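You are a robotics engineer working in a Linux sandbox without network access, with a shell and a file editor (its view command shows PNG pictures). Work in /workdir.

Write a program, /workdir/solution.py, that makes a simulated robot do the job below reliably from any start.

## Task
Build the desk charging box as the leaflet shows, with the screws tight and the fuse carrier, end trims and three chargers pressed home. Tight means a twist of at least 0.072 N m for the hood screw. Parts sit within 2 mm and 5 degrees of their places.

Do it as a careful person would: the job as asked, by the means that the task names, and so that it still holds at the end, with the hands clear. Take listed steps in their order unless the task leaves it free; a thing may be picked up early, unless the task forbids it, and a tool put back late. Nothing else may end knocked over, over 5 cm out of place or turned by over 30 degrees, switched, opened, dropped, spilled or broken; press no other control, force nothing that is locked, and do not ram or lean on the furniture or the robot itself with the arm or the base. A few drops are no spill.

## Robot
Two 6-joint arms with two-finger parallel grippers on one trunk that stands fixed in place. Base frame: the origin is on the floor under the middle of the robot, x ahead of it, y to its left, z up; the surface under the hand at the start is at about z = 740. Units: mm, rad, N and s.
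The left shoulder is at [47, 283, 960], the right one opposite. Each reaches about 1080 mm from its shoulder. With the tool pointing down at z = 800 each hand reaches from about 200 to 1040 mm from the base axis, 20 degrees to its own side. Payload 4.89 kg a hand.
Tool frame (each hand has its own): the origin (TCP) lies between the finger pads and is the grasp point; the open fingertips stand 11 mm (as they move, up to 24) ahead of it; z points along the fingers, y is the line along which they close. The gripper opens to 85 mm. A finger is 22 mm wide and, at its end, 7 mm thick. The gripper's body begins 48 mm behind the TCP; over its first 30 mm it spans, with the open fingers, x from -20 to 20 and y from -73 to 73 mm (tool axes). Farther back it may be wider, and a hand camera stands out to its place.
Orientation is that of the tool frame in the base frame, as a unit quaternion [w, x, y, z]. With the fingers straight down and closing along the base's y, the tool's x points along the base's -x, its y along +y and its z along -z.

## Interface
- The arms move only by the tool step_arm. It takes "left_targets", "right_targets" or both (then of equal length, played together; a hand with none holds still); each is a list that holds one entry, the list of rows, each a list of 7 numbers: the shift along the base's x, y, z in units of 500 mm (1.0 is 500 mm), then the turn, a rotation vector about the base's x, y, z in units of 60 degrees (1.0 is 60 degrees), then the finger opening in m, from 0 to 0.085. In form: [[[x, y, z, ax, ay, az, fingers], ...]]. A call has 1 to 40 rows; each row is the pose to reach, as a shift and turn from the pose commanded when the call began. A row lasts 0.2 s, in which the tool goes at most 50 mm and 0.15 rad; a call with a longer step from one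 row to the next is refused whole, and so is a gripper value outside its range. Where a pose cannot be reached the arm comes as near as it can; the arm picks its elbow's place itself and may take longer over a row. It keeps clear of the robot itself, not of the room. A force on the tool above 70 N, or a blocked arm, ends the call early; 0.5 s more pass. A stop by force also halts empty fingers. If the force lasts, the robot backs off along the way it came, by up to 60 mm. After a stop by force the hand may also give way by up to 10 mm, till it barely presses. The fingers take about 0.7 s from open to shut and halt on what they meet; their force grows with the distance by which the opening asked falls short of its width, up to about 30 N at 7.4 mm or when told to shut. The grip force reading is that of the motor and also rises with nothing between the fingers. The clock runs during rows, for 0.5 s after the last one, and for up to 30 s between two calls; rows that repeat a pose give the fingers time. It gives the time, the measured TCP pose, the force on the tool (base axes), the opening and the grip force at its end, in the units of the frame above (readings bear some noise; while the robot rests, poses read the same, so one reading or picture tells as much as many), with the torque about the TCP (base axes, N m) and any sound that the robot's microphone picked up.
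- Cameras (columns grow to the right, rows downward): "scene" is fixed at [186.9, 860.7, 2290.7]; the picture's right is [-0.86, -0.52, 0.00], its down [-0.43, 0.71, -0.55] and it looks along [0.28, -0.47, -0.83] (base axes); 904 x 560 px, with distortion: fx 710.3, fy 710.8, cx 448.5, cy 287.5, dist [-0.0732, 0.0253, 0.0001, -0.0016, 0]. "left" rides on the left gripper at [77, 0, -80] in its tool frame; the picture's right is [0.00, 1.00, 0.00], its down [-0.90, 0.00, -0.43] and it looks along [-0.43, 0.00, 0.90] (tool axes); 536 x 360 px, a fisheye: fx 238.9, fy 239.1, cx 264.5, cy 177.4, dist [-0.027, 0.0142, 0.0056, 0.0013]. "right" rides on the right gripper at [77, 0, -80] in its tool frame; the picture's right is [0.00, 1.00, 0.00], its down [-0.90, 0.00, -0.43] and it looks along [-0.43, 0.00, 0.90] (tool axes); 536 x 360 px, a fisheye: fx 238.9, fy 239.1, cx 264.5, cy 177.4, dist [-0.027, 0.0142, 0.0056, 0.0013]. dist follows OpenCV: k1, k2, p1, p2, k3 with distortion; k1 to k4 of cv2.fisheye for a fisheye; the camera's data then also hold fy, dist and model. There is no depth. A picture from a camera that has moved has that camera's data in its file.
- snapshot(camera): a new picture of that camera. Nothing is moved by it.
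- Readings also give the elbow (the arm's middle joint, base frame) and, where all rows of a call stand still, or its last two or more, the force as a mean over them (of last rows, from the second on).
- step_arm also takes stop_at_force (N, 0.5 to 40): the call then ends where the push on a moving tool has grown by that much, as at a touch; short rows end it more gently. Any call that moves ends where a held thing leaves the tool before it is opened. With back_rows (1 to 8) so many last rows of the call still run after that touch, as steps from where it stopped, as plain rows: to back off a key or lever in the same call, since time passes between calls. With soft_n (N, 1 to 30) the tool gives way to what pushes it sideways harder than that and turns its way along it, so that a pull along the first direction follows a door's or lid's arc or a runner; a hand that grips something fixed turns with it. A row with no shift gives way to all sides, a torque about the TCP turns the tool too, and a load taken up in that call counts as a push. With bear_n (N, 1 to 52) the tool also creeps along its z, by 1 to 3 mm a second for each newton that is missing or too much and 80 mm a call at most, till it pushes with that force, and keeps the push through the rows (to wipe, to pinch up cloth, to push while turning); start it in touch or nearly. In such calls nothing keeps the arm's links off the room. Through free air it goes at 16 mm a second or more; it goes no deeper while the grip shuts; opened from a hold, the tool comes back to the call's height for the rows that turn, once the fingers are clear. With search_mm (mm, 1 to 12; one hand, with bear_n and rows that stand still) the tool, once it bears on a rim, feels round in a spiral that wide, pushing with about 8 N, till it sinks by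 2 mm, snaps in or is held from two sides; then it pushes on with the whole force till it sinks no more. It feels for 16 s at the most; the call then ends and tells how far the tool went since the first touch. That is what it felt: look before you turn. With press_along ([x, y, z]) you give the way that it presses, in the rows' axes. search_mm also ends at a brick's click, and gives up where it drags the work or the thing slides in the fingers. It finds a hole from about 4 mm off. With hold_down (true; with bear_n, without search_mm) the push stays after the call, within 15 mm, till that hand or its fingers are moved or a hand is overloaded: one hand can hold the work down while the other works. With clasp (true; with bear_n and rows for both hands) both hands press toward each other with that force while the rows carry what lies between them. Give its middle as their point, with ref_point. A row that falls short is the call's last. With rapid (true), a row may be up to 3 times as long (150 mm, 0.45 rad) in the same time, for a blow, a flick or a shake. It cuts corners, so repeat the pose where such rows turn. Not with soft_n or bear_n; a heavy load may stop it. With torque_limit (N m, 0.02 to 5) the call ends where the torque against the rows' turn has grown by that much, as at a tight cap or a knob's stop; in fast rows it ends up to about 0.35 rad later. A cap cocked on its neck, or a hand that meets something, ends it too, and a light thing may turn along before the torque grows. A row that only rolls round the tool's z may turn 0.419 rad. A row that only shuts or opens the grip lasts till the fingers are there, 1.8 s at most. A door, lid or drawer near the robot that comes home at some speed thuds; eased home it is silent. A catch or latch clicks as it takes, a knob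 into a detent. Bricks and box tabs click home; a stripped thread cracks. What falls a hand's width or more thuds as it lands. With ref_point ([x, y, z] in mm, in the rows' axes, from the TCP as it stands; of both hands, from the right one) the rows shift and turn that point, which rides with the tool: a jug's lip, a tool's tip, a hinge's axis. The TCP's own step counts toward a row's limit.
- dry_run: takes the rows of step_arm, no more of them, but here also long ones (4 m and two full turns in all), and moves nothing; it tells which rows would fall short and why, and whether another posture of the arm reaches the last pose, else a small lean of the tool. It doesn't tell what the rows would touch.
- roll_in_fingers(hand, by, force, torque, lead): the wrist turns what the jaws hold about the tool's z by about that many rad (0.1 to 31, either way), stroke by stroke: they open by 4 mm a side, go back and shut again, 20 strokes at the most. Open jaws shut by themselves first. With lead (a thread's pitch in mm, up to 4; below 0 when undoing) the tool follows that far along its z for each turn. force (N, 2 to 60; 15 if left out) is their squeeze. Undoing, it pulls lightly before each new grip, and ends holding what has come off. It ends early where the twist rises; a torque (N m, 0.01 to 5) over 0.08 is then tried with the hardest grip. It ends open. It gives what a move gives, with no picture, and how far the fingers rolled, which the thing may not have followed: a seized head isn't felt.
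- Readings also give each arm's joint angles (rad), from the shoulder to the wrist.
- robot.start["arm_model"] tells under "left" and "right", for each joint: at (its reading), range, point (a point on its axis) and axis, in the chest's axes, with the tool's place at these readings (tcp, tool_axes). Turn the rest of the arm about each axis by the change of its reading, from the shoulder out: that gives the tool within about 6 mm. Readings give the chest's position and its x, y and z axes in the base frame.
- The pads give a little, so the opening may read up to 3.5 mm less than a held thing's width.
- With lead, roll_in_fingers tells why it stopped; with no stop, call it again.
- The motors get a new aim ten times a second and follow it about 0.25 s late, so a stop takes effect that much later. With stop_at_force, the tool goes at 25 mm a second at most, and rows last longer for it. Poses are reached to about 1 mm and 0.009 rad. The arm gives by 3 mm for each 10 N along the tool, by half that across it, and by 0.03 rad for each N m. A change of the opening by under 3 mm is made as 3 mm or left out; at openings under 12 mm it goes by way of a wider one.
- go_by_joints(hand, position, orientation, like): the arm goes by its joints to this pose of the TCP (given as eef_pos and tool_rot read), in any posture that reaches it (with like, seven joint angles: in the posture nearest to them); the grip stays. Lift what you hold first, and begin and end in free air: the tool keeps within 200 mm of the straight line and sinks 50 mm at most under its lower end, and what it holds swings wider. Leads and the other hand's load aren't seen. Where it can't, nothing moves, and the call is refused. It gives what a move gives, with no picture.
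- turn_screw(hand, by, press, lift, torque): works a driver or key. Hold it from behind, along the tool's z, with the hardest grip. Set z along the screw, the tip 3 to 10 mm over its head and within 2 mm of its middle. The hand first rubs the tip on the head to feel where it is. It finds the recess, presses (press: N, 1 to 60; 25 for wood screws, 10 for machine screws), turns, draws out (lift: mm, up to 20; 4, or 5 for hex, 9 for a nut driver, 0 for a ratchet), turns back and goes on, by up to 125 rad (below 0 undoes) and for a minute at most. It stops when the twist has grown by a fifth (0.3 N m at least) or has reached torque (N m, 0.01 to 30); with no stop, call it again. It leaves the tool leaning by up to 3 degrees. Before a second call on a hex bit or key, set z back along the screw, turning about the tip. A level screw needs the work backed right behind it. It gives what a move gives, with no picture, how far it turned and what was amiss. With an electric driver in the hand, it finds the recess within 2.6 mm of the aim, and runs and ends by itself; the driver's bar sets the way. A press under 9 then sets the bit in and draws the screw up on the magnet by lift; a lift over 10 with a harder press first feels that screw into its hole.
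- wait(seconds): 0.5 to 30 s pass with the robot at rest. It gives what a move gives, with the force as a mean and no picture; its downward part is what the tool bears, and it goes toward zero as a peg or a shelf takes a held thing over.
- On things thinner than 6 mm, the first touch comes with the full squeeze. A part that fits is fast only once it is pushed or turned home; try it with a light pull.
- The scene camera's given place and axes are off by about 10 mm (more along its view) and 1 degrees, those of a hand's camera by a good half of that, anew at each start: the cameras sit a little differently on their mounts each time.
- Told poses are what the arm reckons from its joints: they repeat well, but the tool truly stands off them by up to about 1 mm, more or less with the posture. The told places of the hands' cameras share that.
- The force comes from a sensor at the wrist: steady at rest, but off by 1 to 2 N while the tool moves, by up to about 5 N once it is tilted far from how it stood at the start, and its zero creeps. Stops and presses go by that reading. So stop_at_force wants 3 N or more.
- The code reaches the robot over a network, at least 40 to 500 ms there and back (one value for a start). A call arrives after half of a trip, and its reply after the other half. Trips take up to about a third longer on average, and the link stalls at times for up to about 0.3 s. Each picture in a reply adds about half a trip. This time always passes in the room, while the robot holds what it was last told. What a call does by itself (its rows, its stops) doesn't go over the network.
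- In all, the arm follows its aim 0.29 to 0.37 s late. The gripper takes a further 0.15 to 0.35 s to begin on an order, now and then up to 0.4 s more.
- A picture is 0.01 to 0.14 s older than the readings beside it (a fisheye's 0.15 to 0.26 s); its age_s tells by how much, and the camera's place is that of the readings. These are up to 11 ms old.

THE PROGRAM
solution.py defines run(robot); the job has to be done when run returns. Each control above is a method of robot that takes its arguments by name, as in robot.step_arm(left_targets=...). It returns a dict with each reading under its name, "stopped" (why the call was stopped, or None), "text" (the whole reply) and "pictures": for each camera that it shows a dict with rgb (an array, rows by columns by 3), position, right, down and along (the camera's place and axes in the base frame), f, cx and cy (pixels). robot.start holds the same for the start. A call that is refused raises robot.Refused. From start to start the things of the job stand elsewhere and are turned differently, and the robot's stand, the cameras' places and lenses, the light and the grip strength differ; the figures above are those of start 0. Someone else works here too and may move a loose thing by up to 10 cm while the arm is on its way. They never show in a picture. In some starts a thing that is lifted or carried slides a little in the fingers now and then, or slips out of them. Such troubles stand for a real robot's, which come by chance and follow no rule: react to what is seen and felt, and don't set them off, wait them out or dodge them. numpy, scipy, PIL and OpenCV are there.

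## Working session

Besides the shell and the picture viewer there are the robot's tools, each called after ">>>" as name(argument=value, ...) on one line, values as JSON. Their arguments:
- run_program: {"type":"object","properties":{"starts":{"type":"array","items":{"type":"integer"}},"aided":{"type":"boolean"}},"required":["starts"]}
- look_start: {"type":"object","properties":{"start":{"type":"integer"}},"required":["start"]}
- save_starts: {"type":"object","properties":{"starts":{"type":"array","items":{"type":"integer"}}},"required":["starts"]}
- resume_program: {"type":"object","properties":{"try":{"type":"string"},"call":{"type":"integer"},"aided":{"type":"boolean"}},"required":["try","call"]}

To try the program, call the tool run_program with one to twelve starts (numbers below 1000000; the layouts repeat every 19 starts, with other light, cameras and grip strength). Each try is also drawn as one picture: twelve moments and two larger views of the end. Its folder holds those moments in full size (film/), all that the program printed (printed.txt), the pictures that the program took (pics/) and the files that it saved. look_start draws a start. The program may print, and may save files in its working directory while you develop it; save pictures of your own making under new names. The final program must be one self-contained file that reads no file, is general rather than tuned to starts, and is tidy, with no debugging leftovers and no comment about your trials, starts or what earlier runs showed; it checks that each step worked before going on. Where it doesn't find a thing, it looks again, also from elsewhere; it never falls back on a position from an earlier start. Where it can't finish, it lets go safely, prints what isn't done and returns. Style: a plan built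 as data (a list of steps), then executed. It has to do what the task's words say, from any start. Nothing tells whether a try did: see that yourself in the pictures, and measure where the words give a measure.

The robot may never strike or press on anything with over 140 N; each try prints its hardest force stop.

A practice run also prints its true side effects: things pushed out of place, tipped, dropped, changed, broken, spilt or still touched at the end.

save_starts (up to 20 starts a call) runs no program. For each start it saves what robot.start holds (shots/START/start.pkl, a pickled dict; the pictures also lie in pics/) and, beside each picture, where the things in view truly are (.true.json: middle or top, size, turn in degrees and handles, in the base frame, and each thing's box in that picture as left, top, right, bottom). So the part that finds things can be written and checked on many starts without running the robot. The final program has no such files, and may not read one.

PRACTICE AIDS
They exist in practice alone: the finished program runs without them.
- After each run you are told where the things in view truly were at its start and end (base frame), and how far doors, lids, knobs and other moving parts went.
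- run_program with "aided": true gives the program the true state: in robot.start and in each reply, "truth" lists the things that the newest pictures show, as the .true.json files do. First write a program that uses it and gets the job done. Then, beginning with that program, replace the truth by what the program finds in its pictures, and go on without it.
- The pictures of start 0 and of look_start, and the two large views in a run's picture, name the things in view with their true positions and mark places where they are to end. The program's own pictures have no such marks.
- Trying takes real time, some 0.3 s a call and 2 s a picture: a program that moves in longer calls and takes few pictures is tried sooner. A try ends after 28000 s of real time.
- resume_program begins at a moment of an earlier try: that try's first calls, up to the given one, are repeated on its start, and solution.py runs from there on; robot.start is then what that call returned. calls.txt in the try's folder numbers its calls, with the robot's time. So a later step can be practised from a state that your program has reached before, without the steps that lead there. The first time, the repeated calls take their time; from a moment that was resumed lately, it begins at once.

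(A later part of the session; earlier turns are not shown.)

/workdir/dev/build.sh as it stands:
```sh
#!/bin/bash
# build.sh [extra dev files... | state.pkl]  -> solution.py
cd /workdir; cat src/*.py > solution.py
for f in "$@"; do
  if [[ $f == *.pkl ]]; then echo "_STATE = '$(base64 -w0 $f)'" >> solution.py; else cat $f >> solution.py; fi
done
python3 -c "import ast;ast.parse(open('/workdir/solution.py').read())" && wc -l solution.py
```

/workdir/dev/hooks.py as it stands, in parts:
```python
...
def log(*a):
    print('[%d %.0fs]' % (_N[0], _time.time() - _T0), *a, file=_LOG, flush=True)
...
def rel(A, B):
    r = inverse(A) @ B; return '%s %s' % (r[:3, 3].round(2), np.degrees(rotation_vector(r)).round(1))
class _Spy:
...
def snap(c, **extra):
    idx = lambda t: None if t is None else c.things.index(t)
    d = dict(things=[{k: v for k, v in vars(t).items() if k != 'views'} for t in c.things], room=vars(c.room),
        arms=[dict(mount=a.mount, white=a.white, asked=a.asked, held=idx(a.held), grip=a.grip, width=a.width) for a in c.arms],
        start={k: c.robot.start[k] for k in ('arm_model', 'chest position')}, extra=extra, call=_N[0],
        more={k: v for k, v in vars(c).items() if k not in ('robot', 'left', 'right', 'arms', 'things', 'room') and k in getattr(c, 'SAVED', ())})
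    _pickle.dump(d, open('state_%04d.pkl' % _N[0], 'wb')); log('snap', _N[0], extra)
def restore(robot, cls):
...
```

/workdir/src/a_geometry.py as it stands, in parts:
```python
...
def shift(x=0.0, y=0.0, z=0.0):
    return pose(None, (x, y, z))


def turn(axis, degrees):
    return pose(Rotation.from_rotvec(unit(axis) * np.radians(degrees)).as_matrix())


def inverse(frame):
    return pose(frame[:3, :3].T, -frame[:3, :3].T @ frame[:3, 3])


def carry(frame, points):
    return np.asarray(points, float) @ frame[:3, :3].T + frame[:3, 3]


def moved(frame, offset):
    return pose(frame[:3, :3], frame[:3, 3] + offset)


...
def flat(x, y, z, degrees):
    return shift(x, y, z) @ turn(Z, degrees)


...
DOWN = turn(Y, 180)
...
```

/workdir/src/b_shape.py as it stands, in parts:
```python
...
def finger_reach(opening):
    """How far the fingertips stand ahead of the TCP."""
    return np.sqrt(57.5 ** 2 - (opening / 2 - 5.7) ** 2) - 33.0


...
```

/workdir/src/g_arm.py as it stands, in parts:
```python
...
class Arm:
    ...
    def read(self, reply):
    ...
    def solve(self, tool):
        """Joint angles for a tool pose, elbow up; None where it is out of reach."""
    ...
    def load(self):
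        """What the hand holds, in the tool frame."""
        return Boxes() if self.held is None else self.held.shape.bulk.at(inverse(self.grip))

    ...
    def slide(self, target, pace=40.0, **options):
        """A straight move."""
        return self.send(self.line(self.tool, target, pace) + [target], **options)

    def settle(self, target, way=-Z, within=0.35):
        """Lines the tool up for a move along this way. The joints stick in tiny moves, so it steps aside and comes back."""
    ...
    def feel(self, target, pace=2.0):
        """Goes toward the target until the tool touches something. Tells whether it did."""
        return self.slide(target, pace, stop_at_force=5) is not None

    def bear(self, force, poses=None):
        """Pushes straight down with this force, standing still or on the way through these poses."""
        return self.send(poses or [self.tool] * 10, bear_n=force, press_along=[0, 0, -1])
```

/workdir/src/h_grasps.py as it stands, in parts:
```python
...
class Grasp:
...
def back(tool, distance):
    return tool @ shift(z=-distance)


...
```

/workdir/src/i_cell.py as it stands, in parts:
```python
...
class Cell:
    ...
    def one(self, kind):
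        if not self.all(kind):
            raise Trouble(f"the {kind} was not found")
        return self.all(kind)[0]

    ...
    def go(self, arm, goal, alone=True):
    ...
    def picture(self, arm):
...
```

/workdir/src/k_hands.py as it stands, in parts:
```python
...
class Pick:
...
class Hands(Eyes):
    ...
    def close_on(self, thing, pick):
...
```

```bash
cd /workdir; cat dev/e1base.py dev/e2.py dev/lib.py dev/lg.sh dev/col.py; tail -45 runs/012_start0/solution.py
```

```text
def known0(c):
    add = lambda k, T: c.things.append(Thing(k, T))
    add('foot', flat(672.4, 4.7, 740, -94.1)); add('hood', flat(933.4, -15, 752, -90))
    for k, x in (('green', 797), ('brown', 833), ('blue', 869)): add(k + ' bar', flat(x, -15, 762, -90))
    add('switch', flat(744.4, 365.2, 752, -91)); add('socket', flat(676.5, 358.9, 752, -128)); add('socket', flat(924.5, 361.5, 752, -175)); add('usb', flat(770, 297.7, 752, 105))
    for k, p in (('socket', (918, 203, 768)), ('fuse block', (685, 438, 761)), ('fuse carrier', (797, 226, 756))): add(k, shift(*p) @ shift(*-SHAPES[k].middle))
    for y in (-302, -397): add('trim', flat(746, y, 752, 0))
    for y in (-294.5, -362.5, -430.5): add('charger', flat(826, y, 754, -90))
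    add('driver', flat(933, -310, 740, -3)); add('stand', flat(932.5, -309, 740, 0)); add('rack', flat(688.9, -332.7, 752, -.4))
    c.room = Boxes.union([c.room, Boxes.spanning([(0, 2000, -800, -665, 700, 2000), (1200, 1300, -900, 900, 700, 2000)]),
        Boxes.spanning([(-137, 137, -102, 102, 0, 12)]).at(flat(798, 333.5, 740, 2.9)), Boxes.spanning([(780, 986, -210, 180, 740, 752), (664, 870, -467, -257, 740, 752)]),
        Boxes.spanning([(0, 10, -215, 215, 0, 330)]).at(shift(986, -15, 740) @ turn(Y, 15))])

def setup(robot):
    c = Hands(robot)
    for a in c.arms:
        p = robot.start['pictures'][a.name]; a.mount = find_mount([p])
    c.left.white = np.array([140., 142, 136]); c.right.white = np.array([157., 156, 148])
    return c

def examine(c, t, arm=None):
    t.views = c.look_round(t.centre, 2, arm=arm); o = c.screens(t); old = t.place
    if t.shape.radius < 50: sc, t.place = search(t.shape, t.centre, t.views, o)
    else: t.place = refine(t.shape, t.place, t.views, o, ON_TABLE); sc = support(t.shape, t.place, t.views, o)
    log('examine', t.kind, '%.2f' % sc, desc(t.place))

def fetch(c, t, targets, slant=1):
    examine(c, t)
    best = []
    for target in targets:
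        for h in c.holds_for(t, target, slant):
            for p in c.picks(t, [h.arm], [h.grasp]): best.append((p.cost + h.cost, p, h, target))
    if best:
        _, p, h, target = min(best, key=lambda b: b[0]); log('direct', p.arm.name, p.grasp.width, desc(p.grasp.tool), p.play, h.play)
        c.take(t, p); log('hold', c.check_hold(p.arm), rel(p.grasp.tool, p.arm.grip)); return h, target
    for p in c.picks(t, c.arms, grasps_of(t.kind))[:60]:
        for target in targets:
            for h in [h for h in c.holds_for(t, target, slant) if h.arm is not p.arm][:8]:
                m = c.meeting(t, p.arm, p.grasp.tool, p.grasp.width, h)
                if m is not None:
                    log('handover', p.arm.name, p.grasp.width, desc(p.grasp.tool), 'to', h.grasp.width, desc(h.grasp.tool), 'at', desc(m))
                    c.take(t, p); log('hold', c.check_hold(p.arm), rel(p.grasp.tool, p.arm.grip))
                    c.hand_over(p.arm, h, m); log('hold', c.check_hold(h.arm), rel(h.grasp.tool, h.arm.grip)); return h, target
    raise Trouble('no way')

def fit(c, t, seat, engage, press=0, ref=None, slant=1):
    foot = c.one('foot'); seats = [seat @ w for w in t.shape.twins]; targets = [foot.place @ s for s in seats]
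    h, target = fetch(c, t, targets, slant); seat = inverse(foot.place) @ target; arm = h.arm
    c.go(arm, moved(foot.place @ seat @ arm.grip, Z * (engage + 22)))
    for up in (engage + 3, None):
        v = c.picture(arm); g0 = arm.grip; sc = c.check_hold(arm, v)
        r = ref or foot; old = r.place
        oth = Boxes.union([c.screens(r), t.shape.boxes.at(v.tool @ inverse(arm.grip))])
        r.place = refine(r.shape, r.place, [v], oth, (5,5,.1,.0005,.0005,.1))
        log('hover: hold %.2f' % sc, rel(g0, arm.grip), 'ref %.2f' % support(r.shape, r.place, [v], oth), rel(old, r.place), desc(r.place))
        if ref: foot.place = r.place @ inverse(r.seat)
        for x in c.things:
            if x.seat is not None: x.place = foot.place @ x.seat
        goal = foot.place @ seat @ arm.grip
        arm.slide(moved(goal, Z * (engage + 3)), pace=10); arm.settle(moved(goal, Z * (engage + 3)))
    f0 = arm.rest()
    arm.slide(moved(goal, -Z * 4), pace=2, stop_at_force=5); log('first touch above seat', (arm.tool[:3, 3] - goal[:3, 3]).round(1), arm.rest() - f0)
    for n in ((8, 16, 24, 32) if press else (8,)):
        arm.send([arm.tool] * 10, bear_n=n); log('bear', n, (arm.tool[:3, 3] - goal[:3, 3]).round(1), arm.force - f0)
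    c.picture(arm)
    c.let_go(arm, h.play); t.seat = seat
    v = c.picture(arm); T = refine(t.shape, foot.place @ seat, [v], c.screens(t), (2, 2, 5, .03, .03, .03)); t.place = foot.place @ seat
    snap(c); log('FITTED', t.kind, rel(t.place, T), 'truth', [(x['centre'], x['yaw'], x['tilt']) for x in c.robot.truth if np.linalg.norm(np.array(x['centre']) - t.centre) < 15])


def screws(robot): return [(t['centre'], t.get('tilt')) for t in robot.truth if 'screw' in t['name'] and 'driver' not in t['name']]
def run(robot):
    robot = _Spy(robot); c = restore(robot, Fitter); c.front = 400
    try:
        hood, rack, foot = c.one('hood'), c.one('rack'), c.one('foot')
        for t in c.fitted(): t.seat = shift(*t.seat[:3, 3].round(1))
        c.one('fuse carrier').seat = shift(FUSE_BAY, 0, 21.7)
        S = c.all("screw"); S[0].place = flat(537, -295, 743.5, 149) @ turn(Y, 78) @ shift(z=-8)
        for s, (x, y) in zip(S, ((178, 15), (178, -15), (-160, 15), (-160, -15))):
            c.start_screw(s, shift(x, y, 35)); c.picture(c.right); log('DONE', screws(robot)); snap(c)
    except Exception:
        log(_tb.format_exc()); print(_tb.format_exc()[-600:])
    snap(c)
"""loads src/*.py into one namespace, plus offline helpers"""
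import glob, pickle, os, json, time
for _f in sorted(glob.glob('/workdir/src/*.py')):
    exec(compile(open(_f).read(), _f, 'exec'))
log=print
def rel(A, B):
    r = inverse(A) @ B; return '%s %s' % (r[:3, 3].round(2), np.degrees(rotation_vector(r)).round(1))
from PIL import Image, ImageDraw
np.set_printoptions(suppress=True, linewidth=170, precision=2)
def tile(ims, cols, out='/workdir/pics/a.png'):
    ims=[Image.fromarray(i) if isinstance(i,np.ndarray) else i for i in ims]
    w=max(i.size[0] for i in ims);h=max(i.size[1] for i in ims)
    W=Image.new('RGB',(w*cols,h*((len(ims)+cols-1)//cols)))
    for i,im in enumerate(ims): W.paste(im,((i%cols)*w,(i//cols)*h))
    W.save(out)
def q2R(q): return Rotation.from_quat([q[1], q[2], q[3], q[0]]).as_matrix()
def table_white(pics):
    px=np.concatenate([p['rgb'][20:200:3,90:440:3].reshape(-1,3) for p in pics]).astype(float)
    ch=px/px.sum(1,keepdims=True).clip(1); ok=(abs(ch-1/3).max(1)<0.06)&(px.mean(1)>70)
    return np.median(px[ok],0)
def old_views(run):
    V=[pickle.load(open(f,'rb')) for f in sorted(glob.glob(f'/workdir/runs/{run}/v*.pkl'))]
    out=[None]*len(V)
    for h in ('left','right'):
        ids=[i for i,v in enumerate(V) if v['cam']==h]
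        if not ids: continue
        m=find_mount([V[i]['pic'] for i in ids[:4]]); w=table_white([V[i]['pic'] for i in ids])
        for i in ids:
            p=V[i]['pic']; R=Rotation.from_matrix(np.column_stack([p['right'],p['down'],p['along']])).as_matrix()@MOUNT[:3,:3].T
            T=pose(R,V[i]['p']); out[i]=View(p,T,m,w,gripper_boxes(85).grown(1).at(T)); out[i].truth=V[i]['truth']; out[i].hand=h
    return out
class Zoom:
    def __init__(s, view, P, half, size=420, gain=1, gamma=1, up=None):
        w=unit(np.asarray(P,float)-view.eye); r=unit(np.cross(w,up if up is not None else (Z if abs(w[2])<.97 else X))); u=np.cross(r,w)
        s.view=view; s.P=np.asarray(P,float); s.r=r; s.u=u; s.w=w; s.k=size/2/half; s.size=size
        t=(np.arange(size)+.5-size/2)/s.k; G=s.P+t[None,:,None]*r-t[:,None,None]*u; uv=view.project(G).astype(np.float32)
        im=cv2.remap(view.image,uv[...,0],uv[...,1],cv2.INTER_CUBIC)
        s.im=Image.fromarray((255*np.clip(im*gain/255,0,1)**gamma).astype(np.uint8)); s.d=ImageDraw.Draw(s.im)
    def px(s,Q):
        d=np.asarray(Q,float)-s.view.eye; q=s.view.eye+d*((s.P-s.view.eye)@s.w/(d@s.w))[...,None]-s.P
        return np.stack([q@s.r,-q@s.u],-1)*s.k+s.size/2
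    def shape(s,shape,T,others=None,col=(0,255,0)):
        for x,y in s.px(carry(T,Edges(shape,T,s.view,others).points)): s.d.rectangle([x-1,y-1,x,y],fill=col)
        return s
    def text(s,t): s.d.text((3,3),str(t),fill=(255,255,0)); return s
def ortho(view,T,xr,yr,k=8,gain=1,gamma=1,step=5,label=''):
    xs=np.arange(xr[0],xr[1],1/k)+.5/k; ys=np.arange(yr[1],yr[0],-1/k)-.5/k
    G=carry(T,np.stack(np.broadcast_arrays(xs[None],ys[:,None],0.),-1)); uv=view.project(G).astype(np.float32)
    im=Image.fromarray((255*np.clip(cv2.remap(view.image,uv[...,0],uv[...,1],cv2.INTER_CUBIC)*gain/255,0,1)**gamma).astype(np.uint8)); d=ImageDraw.Draw(im,'RGBA')
    for x in np.arange(np.ceil(xr[0]/step)*step,xr[1],step): u=(x-xr[0])*k; d.line([(u,0),(u,len(ys))],fill=(255,255,0,45)); d.text((u+1,0),'%g'%x,fill=(255,255,0,255))
    for y in np.arange(np.ceil(yr[0]/step)*step,yr[1],step): v=(yr[1]-y)*k; d.line([(0,v),(len(xs),v)],fill=(255,255,0,45)); d.text((0,v+1),'%g'%y,fill=(255,255,0,255))
    d.text((30,12),label,fill=(0,255,255,255)); return im
def desc(T): return 'p %s yaw %.1f tilt %.1f'%(T[:3,3].round(1),heading(T),tilt(T))
def load_view(run,n):
    d=pickle.load(open(glob.glob(f'/workdir/runs/{run}*')[0]+f'/w{n:03d}.pkl' if not os.path.isdir(f'/workdir/runs/{run}') else f'/workdir/runs/{run}/w{n:03d}.pkl','rb')); p=d['pic']; p['rgb']=cv2.imdecode(d['png'],1)
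    v=View(p,d['tool'],d['mount'],d['white'],Boxes(**d['screens'])); v.d=d; v.n=n; v.picture=p; return v
def load_views(run):
    r=run if os.path.isdir(f'/workdir/runs/{run}') else os.path.basename(glob.glob(f'/workdir/runs/{run}*')[0])
    return [load_view(r,n) for n in range(len(glob.glob(f'/workdir/runs/{r}/w*.pkl')))]
def offline(state, cls=None, start=None):
    d=pickle.load(open(state,'rb')); s=int(state.split('_start')[1].split('/')[0]) if start is None else start
    class R: start=pickle.load(open(f'/workdir/shots/{s%19}/start.pkl','rb'))
    c=(cls or Fitter)(R); c.room=Boxes(**d['room']); c.things=[Thing(**t) for t in d['things']]; vars(c).update(d.get('more', {}))
    for a,st in zip(c.arms,d['arms']):
        vars(a).update(st); a.held=None if st['held'] is None else c.things[st['held']]
        a.tool=c.home(a); a.joints=a.solve(a.tool)
    return c
def draw_screw(z,T,col=(0,255,0)):
    n=z.size; yy,xx=np.mgrid[:n,:n]; m=np.zeros((n,n),np.uint8)
    for b,(x,y) in zip(BEADS,z.px(carry(T,BEADS[:,:3]))): m|=((xx-x)**2+(yy-y)**2<(b[3]*z.k)**2)
    for cnt in cv2.findContours(m,cv2.RETR_LIST,cv2.CHAIN_APPROX_NONE)[0]:
        for x,y in cnt[::3,0]: z.d.point((int(x),int(y)),fill=col)
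    return z
#!/bin/bash
f=$(ls -d /workdir/runs/$1* | head -1)/log.txt
grep -v "^\[[0-9]* [0-9]*s\]     \(step_arm\|picture\|wait\|settle\)" $f | cut -c1-${2:-200}
from lib import *
NAME={'charging box foot':'foot','green busbar':'green bar','brown busbar':'brown bar','blue busbar':'blue bar','fuse block':'fuse block','switch module':'switch','socket module':'socket','usb module':'usb','window hood':'hood','fuse carrier':'fuse carrier','hood screw':'screw','end trim':'trim','cube charger':'charger'}
def truths(V):
    out={}
    for v in V:
        for t in (v.truth or []) if v else []:
            if t['name'] in NAME: out[(t['name'],*np.round(np.array(t['centre'][:2])/3))]=t
    return list(out.values())
if __name__=='__main__':
    D={}
    for run in ['004_start0']+[f'006_start{s}' for s in (1,2,3,5,6,8,10,11,12,13,15,17)]:
        V=[v for v in old_views(run) if v]; print(run,V[0].white,V[-1].white)
        for t in truths(V):
            if t['tilt']>1: continue
            k=NAME[t['name']]; s=SHAPES[k]; T=flat(*t['centre'],t['yaw'])@shift(*-s.middle)
            vs=sorted(V,key=lambda v:np.linalg.norm(v.eye-t['centre'])+1e4*(not v.sees(np.array([t['centre']]))[0]))[:5]
            if k!='screw': T=refine(s,T,vs,slack=(2,2,1,.01,.01,.03),reaches=(2,1.5))
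            for v in vs:
                P=carry(T,s.skin); ok=v.sees(P)&(((v.eye-P)*(s.normals@T[:3,:3].T)).sum(1)/np.linalg.norm(v.eye-P,axis=1)>.35)&~s.boxes.at(T).hide(v.eye,carry(T,s.skin+.3*s.normals))
                c=v.colours(P[ok])
                for i,n in enumerate(s.colours):
                    m=s.tints[ok]==i
                    if m.any(): D.setdefault(n+'/'+k,[]).append(np.c_[c[m],s.normals[ok][m,2]])
            if k=='green bar':
                for v in V[:22]:
                    P=carry(T,np.c_[np.random.uniform(-180,180,200),np.random.uniform(-12,90,200),np.full(200,-10)]); P=P[abs(carry(inverse(T),P)[:,0])>150]; P=P[v.sees(P)]
                    D.setdefault('wood',[]).append(np.c_[v.colours(P),np.ones(len(P))])
                    P=carry(T,np.c_[np.random.uniform(-600,600,200),np.random.uniform(-300,-260,200),np.full(200,-22)]); P=P[v.sees(P)]
                    D.setdefault('table',[]).append(np.c_[v.colours(P),np.ones(len(P))])
    D={k:np.concatenate(v) for k,v in D.items()}; pickle.dump(D,open('col.pkl','wb'))
    for k in sorted(D):
        for nm,m in (('top',D[k][:,3]>.5),('side',D[k][:,3]<.5)):
            if m.sum()<20: continue
            c=np.log(D[k][m,:3]+.04); q=lambda a:np.percentile(a,[10,50,90])
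            print('%-18s %-4s'%(k,nm),'max',q(D[k][m,:3].max(1)),'r-g',q(c[:,0]-c[:,1]),'g-b',q(c[:,1]-c[:,2]))
        arm.slide(moved(goal, Z * (engage + 3)), pace=10); arm.settle(moved(goal, Z * (engage + 3)))
    f0 = arm.rest()
    arm.slide(moved(goal, -Z * 4), pace=2, stop_at_force=5); log('first touch above seat', (arm.tool[:3, 3] - goal[:3, 3]).round(1), arm.rest() - f0)
    for n in ((8, 16, 24, 32) if press else (8,)):
        arm.send([arm.tool] * 10, bear_n=n); log('bear', n, (arm.tool[:3, 3] - goal[:3, 3]).round(1), arm.force - f0)
    c.picture(arm)
    c.let_go(arm, h.play); t.seat = seat
    v = c.picture(arm); T = refine(t.shape, foot.place @ seat, [v], c.screens(t), (2, 2, 5, .03, .03, .03)); t.place = foot.place @ seat
    snap(c); log('FITTED', t.kind, rel(t.place, T), 'truth', [(x['centre'], x['yaw'], x['tilt']) for x in c.robot.truth if np.linalg.norm(np.array(x['centre']) - t.centre) < 15])


def run(robot):
    robot = _Spy(robot); c = restore(robot, Hands); arm = c.right
    try:
        d = c.one('driver'); d.place = flat(933, -310, 740, -1)
        grip = shift(0, 0, 227 - 45 + finger_reach(44)) @ turn(Z, -90) @ DOWN
        arm.asked = 64
        pre = shift(-30, 0, 0) @ d.place @ grip @ shift(z=-60)
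        c.go(arm, pre); v = c.picture(arm)
        piv = shift(933, -310, 945); T = piv @ turn(Y, -4) @ inverse(piv) @ d.place @ grip
        arm.slide(back(T, 55), pace=10); c.picture(arm); arm.slide(back(T, 20), pace=10); c.picture(arm)
        c.close_on(d, Pick(arm, Grasp(grip, 44, 0), 5, 0)); c.picture(arm); snap(c); log(arm.rest())
        T0 = arm.tool; piv = shift(933, -310, 800)
        for h in (15, 30, 45, 60, 80):
            for a in np.arange(0, 6, .5):
                T = piv @ turn(Y, -a) @ inverse(piv) @ moved(T0, h * Z)
                if arm.solve(T) is not None: break
            arm.slide(T, pace=5); log('lift', h, a, arm.rest()); c.picture(arm)
        snap(c)
        arm.slide(moved(arm.tool, (-60, 0, 20)), pace=10)
        c.go(arm, shift(560, -60, 1080) @ turn(Z, -90) @ DOWN); c.picture(arm)
        P = carry(arm.tool, (0, 0, 160)); L = c.left; L.asked = 85
        for yaw in (-90, -130):
            for dist, dz in ((130, 0), (200, 70)):
                T = turn(Z, yaw) @ turn(Y, -60) @ DOWN; T[:3, 3] = 0
                T = moved(T, P + dz * Z - carry(T @ L.mount, (0, -15, dist)) + 0)
                T = moved(T, -T[:3, 2] * 30)
                if L.solve(T) is None: log('no ik'); continue
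                try: c.go(L, T, alone=False); c.picture(L)
                except Trouble as e: log(e)
        c.park(L)
    except Exception:
        log(_tb.format_exc()); print(_tb.format_exc()[-600:])
    snap(c)
_STATE = 'gASVvSUAAAAAAAB9lCiMBnRoaW5nc5RdlCh9lCiMBGtpbmSUjARmb290lIwFcGxhY2WUjBZudW1weS5fY29yZS5tdWx0aWFycmF5lIwMX3JlY29uc3RydWN0lJOUjAVudW1weZSMB25kYXJyYXmUk5RLAIWUQwFilIeUUpQoSwFLBEsEhpRoCowFZHR5cGWUk5SMAmY4lImIh5RSlChLA4wBPJROTk5K/////0r/////SwB0lGKJQ4ADgVlOxXWyvwW/44Ws6u8/jXlj1VqI8z4Q7EId3QaFQB55UISs6u+/S3L/RsV1sr+yZ9HHYAwVv9mEk94ufBZACC1qDzWkFL84MpshjY35vigfLf7//+8/tUmcjmsfh0AAAAAAAAAAAAAAAAAAAAAAAAAAAAAAAAAAAAAAAADwP5R0lGKMBHNlYXSUTnV9lChoBIwEaG9vZJRoBmgJaAxLAIWUaA6HlFKUKEsBSwRLBIaUaBOMAmY4lImIh5RSlChLA2gXTk5OSv////9K/////0sAdJRiiUOAnI2v7OqTsr8oklSAZurvP8Mo8kAyVC2/Lfv/3Yr+hEASmcuIZurvv8WPwGXrk7K/tecdqnaYH78veIF3J4gWwD0B+19v4iG/hOTPZukaLD8t/Kju///vP+KRA831X4dAAAAAAAAAAAAAAAAAAAAAAAAAAAAAAAAAAAAAAAAA8D+UdJRiaBtoCWgMSwCFlGgOh5RSlChLAUsESwSGlGgWiUOAAgAAAAAA8D9kh5i1pgqwPP2nmT2oOgs8AAAAAAAAIkBkh5i1pgqwPOb//////+8/Bg2sGEO4tzsAAAAAAABAvf2nmT2oOgs8Bg2sGEO4tzsFAAAAAADwPwAAAAAAACBAAAAAAAAAAAAAAAAAAAAAAAAAAAAAAAAAAAAAAAAA8D+UdJRidX2UKGgEjAlncmVlbiBiYXKUaAZoCWgMSwCFlGgOh5RSlChLAUsESwSGlGgWiUOAA4FZTsV1sr8Fv+OFrOrvP415Y9VaiPM+TBjBSUDzhEAeeVCErOrvv0ty/0bFdbK/smfRx2AMFb8cL7KtdUo8wAgtag81pBS/ODKbIY2N+b4oHy3+///vP9uL+hJmX4dAAAAAAAAAAAAAAAAAAAAAAAAAAAAAAAAAAAAAAAAA8D+UdJRiaBtoCWgMSwCFlGgOh5RSlChLAUsESwSGlGgTjAJmOJSJiIeUUpQoSwNoF05OTkr/////Sv////9LAHSUYolDgAAAAAAAAPA/ACYiFfVfXjwAAAAAAAAAAAAAAAAAAEFAACYiFfVfXjwAAAAAAADwPwAAAAAAAAAAAAAAAAAAAAAAAAAAAAAAAAAAAAAAAAAAAAAAAAAA8D8AAAAAAAAgQAAAAAAAAAAAAAAAAAAAAAAAAAAAAAAAAAAAAAAAAPA/lHSUYnV9lChoBIwJYnJvd24gYmFylGgGaAloDEsAhZRoDoeUUpQoSwFLBEsEhpRoFolDgASBWU7FdbK/Db/jhazq7z8/emPVWojzPpiwnu6Cj4RAIHlQhKzq779Pcv9GxXWyv2dn0cdgDBW/DLa6i7VjO8BZLWoPNaQUv6QxmyGNjfm+Kh8t/v//7z/tPa+yZl+HQAAAAAAAAAAAAAAAAAAAAAAAAAAAAAAAAAAAAAAAAPA/lHSUYmgbaAloDEsAhZRoDoeUUpQoSwFLBEsEhpRoPIlDgAEAAAAAAPA/mlZBd9wuXrzKaaExzeUzvAIAAAAAAEFAmlZBd9wuXrwEAAAAAADwP6bIMPonTiM8AAAAAAAAKcDKaaExzeUzvKbIMPonTiM8AQAAAAAA8D8AAAAAAAAgQAAAAAAAAAAAAAAAAAAAAAAAAAAAAAAAAAAAAAAAAPA/lHSUYnV9lChoBIwIYmx1ZSBiYXKUaAZoCWgMSwCFlGgOh5RSlChLAUsESwSGlGgWiUOABYFZTsV1sr8Nv+OFrOrvPzh4Y9VaiPM+AYDjpP1WhUAieVCErOrvv09y/0bFdbK/k2fRx2AMFb80qKnPNTE9wCYtag81pBS/njObIY2N+b4sHy3+///vP8rZRXNlX4dAAAAAAAAAAAAAAAAAAAAAAAAAAAAAAAAAAAAAAAAA8D+UdJRiaBtoCWgMSwCFlGgOh5RSlChLAUsESwSGlGg8iUOAAgAAAAAA8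D9Y0Q6AjFhJvCjPCL7NbBu8AgAAAAAAQUBY0Q6AjFhJvAQAAAAAAPA/jg8Igx8ANrwAAAAAAAApQCjPCL7NbBu8jg8Igx8ANrwCAAAAAADwP0AAAAAAACBAAAAAAAAAAAAAAAAAAAAAAAAAAAAAAAAAAAAAAAAA8D+UdJRidX2UKGgEjAZzd2l0Y2iUaAZoCWgMSwCFlGgOh5RSlChLAUsESwSGlGgWiUOAA4FZTsV1sr8Fv+OFrOrvP415Y9VaiPM+L7v/Cj8vhUAeeVCErOrvv0ty/0bFdbK/smfRx2AMFb+i1hTADtxSQAgtag81pBS/ODKbIY2N+b4oHy3+///vP2GoZdh2X4dAAAAAAAAAAAAAAAAAAAAAAAAAAAAAAAAAAAAAAAAA8D+UdJRiaBtoCWgMSwCFlGgOh5RSlChLAUsESwSGlGgTjAJmOJSJiIeUUpQoSwNoF05OTkr/////Sv////9LAHSUYolDgAAAAAAAAPA/ACYiFfVfXjwAAAAAAAAAAAAAAAAAgFHAACYiFfVfXjwAAAAAAADwPwAAAAAAAAAAAAAAAAAAQL0AAAAAAAAAAAAAAAAAAAAAAAAAAAAA8D8AAAAAAAAgQAAAAAAAAAAAAAAAAAAAAAAAAAAAAAAAAAAAAAAAAPA/lHSUYnV9lChoBIwGc29ja2V0lGgGaAloDEsAhZRoDoeUUpQoSwFLBEsEhpRoFolDgPiAWU7FdbK//r7jhazq7z+VeWPVWojzPr1pYKo/EYVAHHlQhKzq779Rcv9GxXWyv7Jn0cdgDBW/tpVQqeKSN0AHLWoPNaQUvy0ymyGNjfm+Jx8t/v//7z8eGrB1bl+HQAAAAAAAAAAAAAAAAAAAAAAAAAAAAAAAAAAAAAAAAPA/lHSUYmgbaAloDEsAhZRoDoeUUpQoSwFLBEsEhpRoaolDgP7//////+8/wBcNOnqcozzIyMgITtixOwAAAAAAADLAwBcNOnqcozz5///////vP9L5XrsWYeI7AAAAAAAAQL3IyMgITtixO9L5XrsWYeI7////////7z8AAAAAAAAgQAAAAAAAAAAAAAAAAAAAAAAAAAAAAAAAAAAAAAAAAPA/lHSUYnV9lChoBGhvaAZoCWgMSwCFlGgOh5RSlChLAUsESwSGlGgWiUOA/oBZTsV1sr/7vuOFrOrvP5R5Y9VaiPM+TBjBSUDzhEAmeVCErOrvv09y/0bFdbK/u2fRx2AMFb8kL7KtdUo8wAYtag81pBS/LTKbIY2N+b4sHy3+///vP9uL+hJmX4dAAAAAAAAAAAAAAAAAAAAAAAAAAAAAAAAAAAAAAAAA8D+UdJRiaBtoCWgMSwCFlGgOh5RSlChLAUsESwSGlGhqiUOABAAAAAAA8D9cqA9poiOkPNDfcr1X//o7BAAAAAAAQUBcqA9poiOkPPb//////+8/jhY0YKBB2TsAAAAAAAAAANDfcr1X//o7jhY0YKBB2TsCAAAAAADwPwAAAAAAACBAAAAAAAAAAAAAAAAAAAAAAAAAAAAAAAAAAAAAAAAA8D+UdJRidX2UKGgEjAN1c2KUaAZoCWgMSwCFlGgOh5RSlChLAUsESwSGlGgWiUOAFPNcTsV1sj/3tuOFrOrvv5N5Y9VaiPM+aHWCiEG3hEAtcVCErOrvP2rkAkfFdbI/x2fRx2AMFb8c93bLpIBgwOwWag81pBQ/Zk+cIY2N+T4wHy3+///vP1Vvj01VX4dAAAAAAAAAAAAAAAAAAAAAAAAAAAAAAAAAAAAAAAAA8D+UdJRiaBtoCWgMSwCFlGgOh5RSlChLAUsESwSGlGhqiUOABAAAAAAA8L9LNZTNwaOLvR01egTf/w88BQAAAABAYUAgl5u9zqKLPev//////++/34j/UP+e1TsAAAAAAABAvcrVrp3c/w+8gwAbEjOf0bsEAAAAAADwPwAAAAAAACBAAAAAAAAAAAAAAAAAAAAAAAAAAAAAAAAAAAAAAAAA8D+UdJRidX2UKGgEaG9oBmgJaAxLAIWUaA6HlFKUKEsBSwRLBIaUaBaJQ4D+gFlOxXWyv/W+44Ws6u8/kXlj1VqI8z7cxiHpQNWEQCh5UISs6u+/TXL/RsV1sr/AZ9HHYAwVvwM9LYHzCVTAAi1qDzWkFL8qMpshjY35viwfLf7//+8/mP1EsF1fh0AAAAAAAAAAAAAAAAAAAAAAAAAAAAAAAAAAAAAAAADwP5R0lGJoG2gJaAxLAIWUaA6HlFKUKEsBSwRLBIaUaGqJQ4AFAAAAAADwP2G96Yy5CKY8JY0WIbwwBzwHAAAAAIBVQGG96Yy5CKY88P//////7z+j60Hf8QbTOwAAAAAAAEA9JY0WIbwwBzyj60Hf8QbTOwIAAAAAAPA/AAAAAAAAI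EAAAAAAAAAAAAAAAAAAAAAAAAAAAAAAAAAAAAAAAADwP5R0lGJ1fZQoaASMCmZ1c2UgYmxvY2uUaAZoCWgMSwCFlGgOh5RSlChLAUsESwSGlGgWiUOAAIFZTsV1sr8Lv+OFrOrvP6R4Y9VaiPM+13oKijlLhUAkeVCErOrvv1Ry/0bFdbK/dWfRx2AMFb+MVDce+vNeQEgtag81pBS/PTObIY2N+b4sHy3+///vPznDnap+X4dAAAAAAAAAAAAAAAAAAAAAAAAAAAAAAAAAAAAAAAAA8D+UdJRiaBtoCWgMSwCFlGgOh5RSlChLAUsESwSGlGg8iUOAAwAAAAAA8D9fefZO2gGYPP4IJCdM0y28BgAAAACgXcBfefZO2gGYPAMAAAAAAPA/2ot+SlK4L7wAAAAAAAAAAP4IJCdM0y282ot+SlK4L7wCAAAAAADwPwAAAAAAACBAAAAAAAAAAAAAAAAAAAAAAAAAAAAAAAAAAAAAAAAA8D+UdJRidX2UKGgEjAxmdXNlIGNhcnJpZXKUaAZoCWgMSwCFlGgOh5RSlChLAUsESwSGlGgWiUOA+4BZTsV1sr//vuOFrOrvP0l6Y9VaiPM+2Zs8/zlLhUAoeVCErOrvv1Vy/0bFdbK/rmfRx2AMFb+wvu5U6vNeQBgtag81pBS/gTGbIY2N+b4sHy3+///vP5ZKmKp+v4dAAAAAAAAAAAAAAAAAAAAAAAAAAAAAAAAAAAAAAAAA8D+UdJRiaBtoCWgMSwCFlGgOh5RSlChLAUsESwSGlGg8iUOABQAAAAAA8D+9n8WWrvyrPGDwlV3E6wS8CAAAAACgXcC9n8WWrvyrPPr//////+8/KD6JzZXmJjwAAAAAAABAPWDwlV3E6wS8KD6JzZXmJjwCAAAAAADwPwAAAAAAADRAAAAAAAAAAAAAAAAAAAAAAAAAAAAAAAAAAAAAAAAA8D+UdJRidX2UKGgEjAR0cmltlGgGaAloDEsAhZRoDoeUUpQoSwFLBEsEhpRoPIlDgAAAAAAAAPA/AAAAAAAAAAAAAAAAAAAAAAAAAAAAUIdAAAAAAAAAAAAAAAAAAADwPwAAAAAAAAAAAAAAAADgcsAAAAAAAAAAAAAAAAAAAAAAAAAAAAAA8D8AAAAAAICHQAAAAAAAAAAAAAAAAAAAAAAAAAAAAAAAAAAAAAAAAPA/lHSUYmgbTnV9lChoBGjBaAZoCWgMSwCFlGgOh5RSlChLAUsESwSGlGg8iUOAAAAAAAAA8D8AAAAAAAAAAAAAAAAAAAAAAAAAAABQh0AAAAAAAAAAAAAAAAAAAPA/AAAAAAAAAAAAAAAAANB4wAAAAAAAAAAAAAAAAAAAAAAAAAAAAADwPwAAAAAAgIdAAAAAAAAAAAAAAAAAAAAAAAAAAAAAAAAAAAAAAAAA8D+UdJRiaBtOdX2UKGgEjAdjaGFyZ2VylGgGaAloDEsAhZRoDoeUUpQoSwFLBEsEhpRoPIlDgAAAAABAo3s9AQAAAAAA8D8AAAAAAAAAAAAAAAAA0IlAAQAAAAAA8L8AAAAAQKN7PQAAAAAAAAAAAAAAAABocsAAAAAAAAAAAAAAAAAAAAAAAQAAAAAA8D8AAAAAAJCHQAAAAAAAAAAAAAAAAAAAAAAAAAAAAAAAAAAAAAAAAPA/lHSUYmgbTnV9lChoBGjQaAZoCWgMSwCFlGgOh5RSlChLAUsESwSGlGg8iUOAAAAAAECjez0BAAAAAADwPwAAAAAAAAAAAAAAAADQiUABAAAAAADwvwAAAABAo3s9AAAAAAAAAAAAAAAAAKh2wAAAAAAAAAAAAAAAAAAAAAABAAAAAADwPwAAAAAAkIdAAAAAAAAAAAAAAAAAAAAAAAAAAAAAAAAAAAAAAAAA8D+UdJRiaBtOdX2UKGgEaNBoBmgJaAxLAIWUaA6HlFKUKEsBSwRLBIaUaDyJQ4AAAAAAQKN7PQEAAAAAAPA/AAAAAAAAAAAAAAAAANCJQAEAAAAAAPC/AAAAAECjez0AAAAAAAAAAAAAAAAA6HrAAAAAAAAAAAAAAAAAAAAAAAEAAAAAAPA/AAAAAACQh0AAAAAAAAAAAAAAAAAAAAAAAAAAAAAAAAAAAAAAAADwP5R0lGJoG051fZQoaASMBmRyaXZlcpRoBmgJaAxLAIWUaA6HlFKUKEsBSwRLBIaUaCSJQ4CLr/WXwP7vP3fJiSsL35E/AAAAAAAAAAAAAAAAACiNQHfJiSsL35G/i6/1l8D+7z8AAAAAAAAAAAAAAAAAYHPAAAAAAAAAAAAAAAAAAAAAAP///////+8/AAAAAAAgh0AAAAAAAAAAAAAAAAAAAAAAAAAAAAAAAAAAAAAAAADwP5R0lGJoG051fZQoaASMBXN0YW5klGgGa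AloDEsAhZRoDoeUUpQoSwFLBEsEhpRoPIlDgAAAAAAAAPA/AAAAAAAAAAAAAAAAAAAAAAAAAAAAJI1AAAAAAAAAAAAAAAAAAADwPwAAAAAAAAAAAAAAAABQc8AAAAAAAAAAAAAAAAAAAAAAAAAAAAAA8D8AAAAAACCHQAAAAAAAAAAAAAAAAAAAAAAAAAAAAAAAAAAAAAAAAPA/lHSUYmgbTnV9lChoBIwEcmFja5RoBmgJaAxLAIWUaA6HlFKUKEsBSwRLBIaUaDyJQ4ASp9XkzP/vP6QcosphmHw/AAAAAAAAAAAzMzMzM4eFQKQcosphmHy/EqfV5Mz/7z8AAAAAAAAAADMzMzMzy3TAAAAAAAAAAAAAAAAAAAAAAAAAAAAAAPA/AAAAAACAh0AAAAAAAAAAAAAAAAAAAAAAAAAAAAAAAAAAAAAAAADwP5R0lGJoG051fZQoaASMBXNjcmV3lGgGaAloDEsAhZRoDoeUUpQoSwFLBEsEhpRoJIlDgAQdLb2jHqG//ge9NspG7T+ef0tLf7/Zv9bVh0zKE4VA7+wVGcvi779PBKAO65ivv0wnWM0QdK2/8XL9zGq8ZcDPB90iT9Szv1FWD3Z7iNk/+LoZJ/k87T8nISFqfXKIQAAAAAAAAAAAAAAAAAAAAAAAAAAAAAAAAAAAAAAAAPA/lHSUYmgbTnV9lChoBGj+aAZoCWgMSwCFlGgOh5RSlChLAUsESwSGlGgkiUOA0cIRx3BJwr/ZyYT8/o7rPy+KIZWIN98/Xjizk13Ng0CY8AO/7jDvv/AQx3Nc5KK/Vv8JO1s0zL8Od58isXllwORsl7Z1/MW/7jfcJKc44L97EEhd2gfrP8kveng3johAAAAAAAAAAAAAAAAAAAAAAAAAAAAAAAAAAAAAAAAA8D+UdJRiaBtOdWWMBHJvb22UfZQojAdjZW50cmVzlGgJaAxLAIWUaA6HlFKUKEsBSwdLA4aUaCSJQ6gAAAAAAECPQAAAAAAAAAAAAAAAAACQhUAAAAAAAECPQAAAAAAA5IbAAAAAAAAYlUAAAAAAAIiTQAAAAAAAAAAAAAAAAAAYlUAAAAAAAPCIQAAAAAAA2HRAAAAAAABQh0AAAAAAAJiLQAAAAAAAAC7AAAAAAABQh0AAAAAAAPiHQAAAAAAAoHbAAAAAAABQh0D1yCibIyaQQAAAAAAAAC7AVH0jWasQjECUdJRijARheGVzlGgJaAxLAIWUaA6HlFKUKEsBSwdLA0sDh5RoJIlC+AEAAAAAAAAAAPA/AAAAAAAAAAAAAAAAAAAAAAAAAAAAAAAAAAAAAAAA8D8AAAAAAAAAAAAAAAAAAAAAAAAAAAAAAAAAAAAAAADwPwAAAAAAAPA/AAAAAAAAAAAAAAAAAAAAAAAAAAAAAAAAAAAAAAAA8D8AAAAAAAAAAAAAAAAAAAAAAAAAAAAAAAAAAAAAAADwPwAAAAAAAPA/AAAAAAAAAAAAAAAAAAAAAAAAAAAAAAAAAAAAAAAA8D8AAAAAAAAAAAAAAAAAAAAAAAAAAAAAAAAAAAAAAADwP52fH0yC9e8/iVQTXlHnqb8AAAAAAAAAAIlUE15R56k/nZ8fTIL17z8AAAAAAAAAAAAAAAAAAAAAAAAAAAAAAAABAAAAAADwPwAAAAAAAPA/AAAAAAAAAAAAAAAAAAAAAAAAAAAAAAAAAAAAAAAA8D8AAAAAAAAAAAAAAAAAAAAAAAAAAAAAAAAAAAAAAADwPwAAAAAAAPA/AAAAAAAAAAAAAAAAAAAAAAAAAAAAAAAAAAAAAAAA8D8AAAAAAAAAAAAAAAAAAAAAAAAAAAAAAAAAAAAAAADwP3fBSEfd6O4/AAAAAAAAAADD9JLBfZDQPwAAAAAAAAAA////////7z8AAAAAAAAAAMP0ksF9kNC/AAAAAAAAAAB3wUhH3ejuP5R0lGKMBmhhbHZlc5RoCWgMSwCFlGgOh5RSlChLAUsHSwOGlGgkiUOoAAAAAABAj0AAAAAAAHCXQAAAAAAAAElAAAAAAABAj0AAAAAAAOBQQAAAAAAAUIRAAAAAAAAASUAAAAAAACCMQAAAAAAAUIRAAAAAAAAgYUAAAAAAAIBZQAAAAAAAABhAAAAAAADAWUAAAAAAAGBoQAAAAAAAABhAAAAAAADAWUAAAAAAAEBaQAAAAAAAABhAAAAAAAAAFEAAAAAAAOBqQAAAAAAAoGRAlHSUYnWMBGFybXOUXZQofZQojAVtb3VudJRoCWgMSwCFlGgOh5RSlChLAUsESwSGlGgTjAJmOJSJiIeUUpQoSwNoF05OTkr/////Sv////9LAHSUYolDgE/UQXOKKnM/qrQ3xHbl7L8XdY6OcX7bv+yjTODJP1NAR7P+reb/7z+JNhRus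fJzP3mSE0Ufd0U/JEsBYDjI8r/6tjhzHJZYP+9llKhoftu/ZoFesY/l7D+dZ8KnQ0lTwAAAAAAAAAAAAAAAAAAAAAAAAAAAAAAAAAAAAAAAAPA/lHSUYowFd2hpdGWUaAloDEsAhZRoDoeUUpQoSwFLA4WUai0BAACJQxgAAAAAAIBhQAAAAAAAwGFAAAAAAAAAYUCUdJRijAVhc2tlZJRHQFCAAAAAAACMBGhlbGSUTowEZ3JpcJRoCWgMSwCFlGgOh5RSlChLAUsESwSGlGgWiUOAr+zSt6e6679IoZalB1ZmvxPMCe5l8d8/pC93aIW/KsAitFQEbTYyP4ZQBtva/+8/rhxZVw9aeD8A4Ai0U+G2v+y7jNeE8d+/Jmvm+HirdT/6cyrxhbrrv1Bnd+iUbkVAAAAAAAAAAAAAAAAAAAAAAAAAAAAAAAAAAAAAAAAA8D+UdJRijAV3aWR0aJRoB4wGc2NhbGFylJOUaCRDCAAAAAAAAE1AlIaUUpR1fZQoaiYBAABoCWgMSwCFlGgOh5RSlChLAUsESwSGlGotAQAAiUOA4coBd9JcfT+Vugz/U+Dsv7nnL/xuk9u/AdMuHPziUkBuXb5yyf/vP/c8n2BQ53s/L8I5/4JpYz/K6tcFavbpP/fjcSRMHUo/ql9hOYeT279f4UwvieDsP1Dmbk4r11PAAAAAAAAAAAAAAAAAAAAAAAAAAAAAAAAAAAAAAAAA8D+UdJRiajEBAABoCWgMSwCFlGgOh5RSlChLAUsDhZRqLQEAAIlDGAAAAAAAoGNAAAAAAACAY0AAAAAAAIBiQJR0lGJqOAEAAEs8ajkBAABOajoBAABoCWgMSwCFlGgOh5RSlChLAUsESwSGlGgkiUOAovi2qMQIJ7+MPIsL7f/vv6gw1IFkZnG/AFTYQFemwr/4l3qRZJLvvxQGL+JUA0G/rfr/GlHexD9AM5R05qEgwARY8T5X3sS/nWipO9ZIcT8qWvasUZLvv7AW34QGDEFAAAAAAAAAAAAAAAAAAAAAAAAAAAAAAAAAAAAAAAAA8D+UdJRiakEBAABHQCEzMzMzMzN1ZYwFc3RhcnSUfZQojAlhcm1fbW9kZWyUfZQojARsZWZ0lH2UKIwCYXSUXZQoRz+3ueBg/keZRz/HWI42jwhGRwAAAAAAAAAARz/4gdfb9If9Rz/7bwrlNlAeRz/5H9Nvfj0dRz+3ovBacI7eZYwFcmFuZ2WUXZQoXZQoR8AHvIn0Cih4R0AHvIn0Cih4ZV2UKEe/+odp7CzkZUc//0a86FM7EGVdlChHAAAAAAAAAABHAAAAAAAAAABlXZQoRz+h37k4m1IAR0AG5hKDkELZZV2UKEe/8m5Dqnm7rkdAEw8an752yWVdlChHwAe8ifQKKHhHQAe8ifQKKHhlXZQoR8AIb0SRKYiQR0AIb0SRKYiQZWWMBXBvaW50lF2UKF2UKEdATgAAAAAAAEdAekAAAAAAAEcAAAAAAAAAAGVdlChHQEeZmZmZmZpHQHGpmZmZmZpHAAAAAAAAAABlXZQoR0BHmZmZmZmaR0BxqZmZmZmaRwAAAAAAAAAAZV2UKEdAYQMzMzMzM0dAeV5mZmZmZkdAeiAAAAAAAGVdlChHQIBTMzMzMzNHQHcgAAAAAABHQHagAAAAAABlXZQoR0B/6zMzMzMzR0BucAAAAAAAR0B2oAAAAAAAZV2UKEdAgxJmZmZmZkdAbUZmZmZmZkdAcGAAAAAAAGVljARheGlzlF2UKF2UKEcAAAAAAAAAAEcAAAAAAAAAAEe/8AAAAAAAAGVdlChHP7e0ojOcDr9HP+/cxj8UEgZHAAAAAAAAAABlXZQoRwAAAAAAAAAARwAAAAAAAAAARwAAAAAAAAAAZV2UKEc/t7SiM5wOv0c/79zGPxQSBkcAAAAAAAAAAGVdlChHv7e0ojOcDr9Hv+/cxj8UEgZHAAAAAAAAAABlXZQoRz/v3MY/FBIGR7+3tKIznA6/Rz9DqSowVTJhZV2UKEe/QGJN0vGp/Ec/QGJN0vGp/Ec/8AAAAAAAAGVljAZzbGlkZXOUXZQoiYmJiYmJiWWMA3RjcJRdlChHQIMSZmZmZmZHQG1DMzMzMzNHQF4AAAAAAABljAl0b29sX2F4ZXOUXZQoXZQoR7/wAAAAAAAARz8zqSowVTJhR79AYk3S8an8ZV2UKEc/M6kqMFUyYUc/8AAAAAAAAEe/QGJN0vGp/GVdlChHP0BiTdLxqfxHv0BiTdLxqfxHv/AAAAAAAABlZXWMBXJpZ2h0lH2UKGpgAQAAXZQoRz+DSsr/bTMJRz/Xch1Tzd1uRwAAAAAAAAAARz/2xp1zQu27Rz/8onKGL1mKRz/5IrFwT/Q0Rz+CmIj4YaYNZWpiAQAAXZQoX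ZQoR8AHvIn0Cih4R0AHvIn0Cih4ZV2UKEe/+odp7CzkZUc//0a86FM7EGVdlChHAAAAAAAAAABHAAAAAAAAAABlXZQoRz+h37k4m1IAR0AG5hKDkELZZV2UKEe/8m5Dqnm7rkdAEw8an752yWVdlChHwAe8ifQKKHhHQAe8ifQKKHhlXZQoR8AIb0SRKYiQR0AIb0SRKYiQZWVqawEAAF2UKF2UKEdATgAAAAAAAEfAekAAAAAAAEcAAAAAAAAAAGVdlChHQE1ZmZmZmZpHwHGgAAAAAABHAAAAAAAAAABlXZQoR0BNWZmZmZmaR8BxoAAAAAAARwAAAAAAAAAAZV2UKEdAaoMzMzMzM0fAebmZmZmZmkdAeMzMzMzMzWVdlChHQIKWZmZmZmZHwHl+ZmZmZmZHQHN5mZmZmZplXZQoR0CCjAAAAAAAR8BxjmZmZmZmR0BzeZmZmZmaZV2UKEdAhawAAAAAAEfAcYAAAAAAAEdAanMzMzMzM2VlanQBAABdlChdlChHAAAAAAAAAABHAAAAAAAAAABHP/AAAAAAAABlXZQoR7+DdLxqfvnbRz/wAAAAAAAARwAAAAAAAAAAZV2UKEcAAAAAAAAAAEcAAAAAAAAAAEcAAAAAAAAAAGVdlChHv4N0vGp++dtHP/AAAAAAAABHAAAAAAAAAABlXZQoRz+DdLxqfvnbR7/wAAAAAAAARwAAAAAAAAAAZV2UKEe/8AAAAAAAAEe/g3S8an7520c/Gjbi6xxDLWVdlChHvxo24uscQy1Hvyo24uscQy1Hv/AAAAAAAABlZWp9AQAAXZQoiYmJiYmJiWVqfwEAAF2UKEdAhawAAAAAAEfAcYAAAAAAAEdAUWZmZmZmZmVqgQEAAF2UKF2UKEe/8AAAAAAAAEe/QGJN0vGp/Ec/Gjbi6xxDLWVdlChHv0BiTdLxqfxHP/AAAAAAAABHvyo24uscQy1lXZQoR78aNuLrHEMtR78qNuLrHEMtR7/wAAAAAAAAZWV1dYwOY2hlc3QgcG9zaXRpb26UXZQoR7+5mZmZmZmaR4AAAAAAAAAAR0COAMzMzMzNZXWMBWV4dHJhlH2UjARjYWxslE3KAYwEbW9yZZR9lHUu'
```

```bash
cd /workdir; cat > dev/e3.py <<'EOF'


def tr(robot, key): return [(t['centre'], t.get('tilt')) for t in robot.truth if key in t['name']]
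def run(robot):
    robot = _Spy(robot); c = restore(robot, Fitter); c.front = 400; arm = c.right
    try:
        d = c.one('driver'); d.place = flat(933, -310, 740, -1)
        grip = shift(0, 0, 227 - 45 + finger_reach(44)) @ turn(Z, -90) @ DOWN
        arm.asked = 64
        pre = shift(-30, 0, 0) @ d.place @ grip @ shift(z=-60)
        c.go(arm, pre); v = c.picture(arm)
        piv = shift(933, -310, 945); T = piv @ turn(Y, -4) @ inverse(piv) @ d.place @ grip
        arm.slide(back(T, 55), pace=10); arm.slide(back(T, 20), pace=10)
        c.close_on(d, Pick(arm, Grasp(grip, 44, 0), 5, 0)); c.picture(arm)
        T0 = arm.tool; piv = shift(933, -310, 800)
        for h in (15, 30, 45, 60, 80):
            for a in np.arange(0, 6, .5):
                T = piv @ turn(Y, -a) @ inverse(piv) @ moved(T0, h * Z)
                if arm.solve(T) is not None: break
            arm.slide(T, pace=5)
        arm.slide(moved(arm.tool, (-60, 0, 20)), pace=10)
        foot = c.one('foot')
        def over(x, y, z): return flat(*carry(foot.place, (x, y, z - 5.5)), 0) @ arm.grip
        c.go(arm, over(178, 15, 80)); c.picture(arm); snap(c)
        arm.slide(over(178, 15, 62), pace=5); c.picture(arm)
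        o = arm.read(robot.turn_screw(hand='right', by=125, press=12, lift=4)); print(o['text'][-500:])
        arm.slide(moved(arm.tool, 15 * Z), pace=3, stop_at_force=6); c.picture(arm); log(tr(robot, 'hood screw')); snap(c)
        arm.slide(over(178, -15, 75), pace=5); arm.settle(over(178, -15, 60)); c.picture(arm)
        arm.feel(over(178, -15, 45), pace=1); log('touch', rel(over(178, -15, 47), arm.tool))
        for k in range(6):
            arm.bear(14, [arm.tool] * 15); log('bear', rel(over(178, -15, 47), arm.tool), arm.force)
        arm.slide(moved(arm.tool, 15 * Z), pace=3, stop_at_force=6); c.picture(arm); log(tr(robot, 'hood screw'))
    except Exception:
        log(_tb.format_exc()); print(_tb.format_exc()[-600:])
    snap(c)
EOF
dev/build.sh dev/hooks.py dev/e3.py runs/023_start0/state_0711.pkl
python3 - <<'EOF'
import pickle,numpy as np
for s in range(19):
    A=pickle.load(open(f'/workdir/shots/all{s}.pkl','rb'))
    A=A.values() if isinstance(A,dict) else A
    for t in A:
        if 'driver' in t['name'] and 'stand' not in t['name']: print(s,t['name'],t['centre'],t.get('yaw'),t.get('tilt'),round(np.hypot(t['centre'][0]-60,t['centre'][1]+420)))
EOF
```

```text
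1972 solution.py
```

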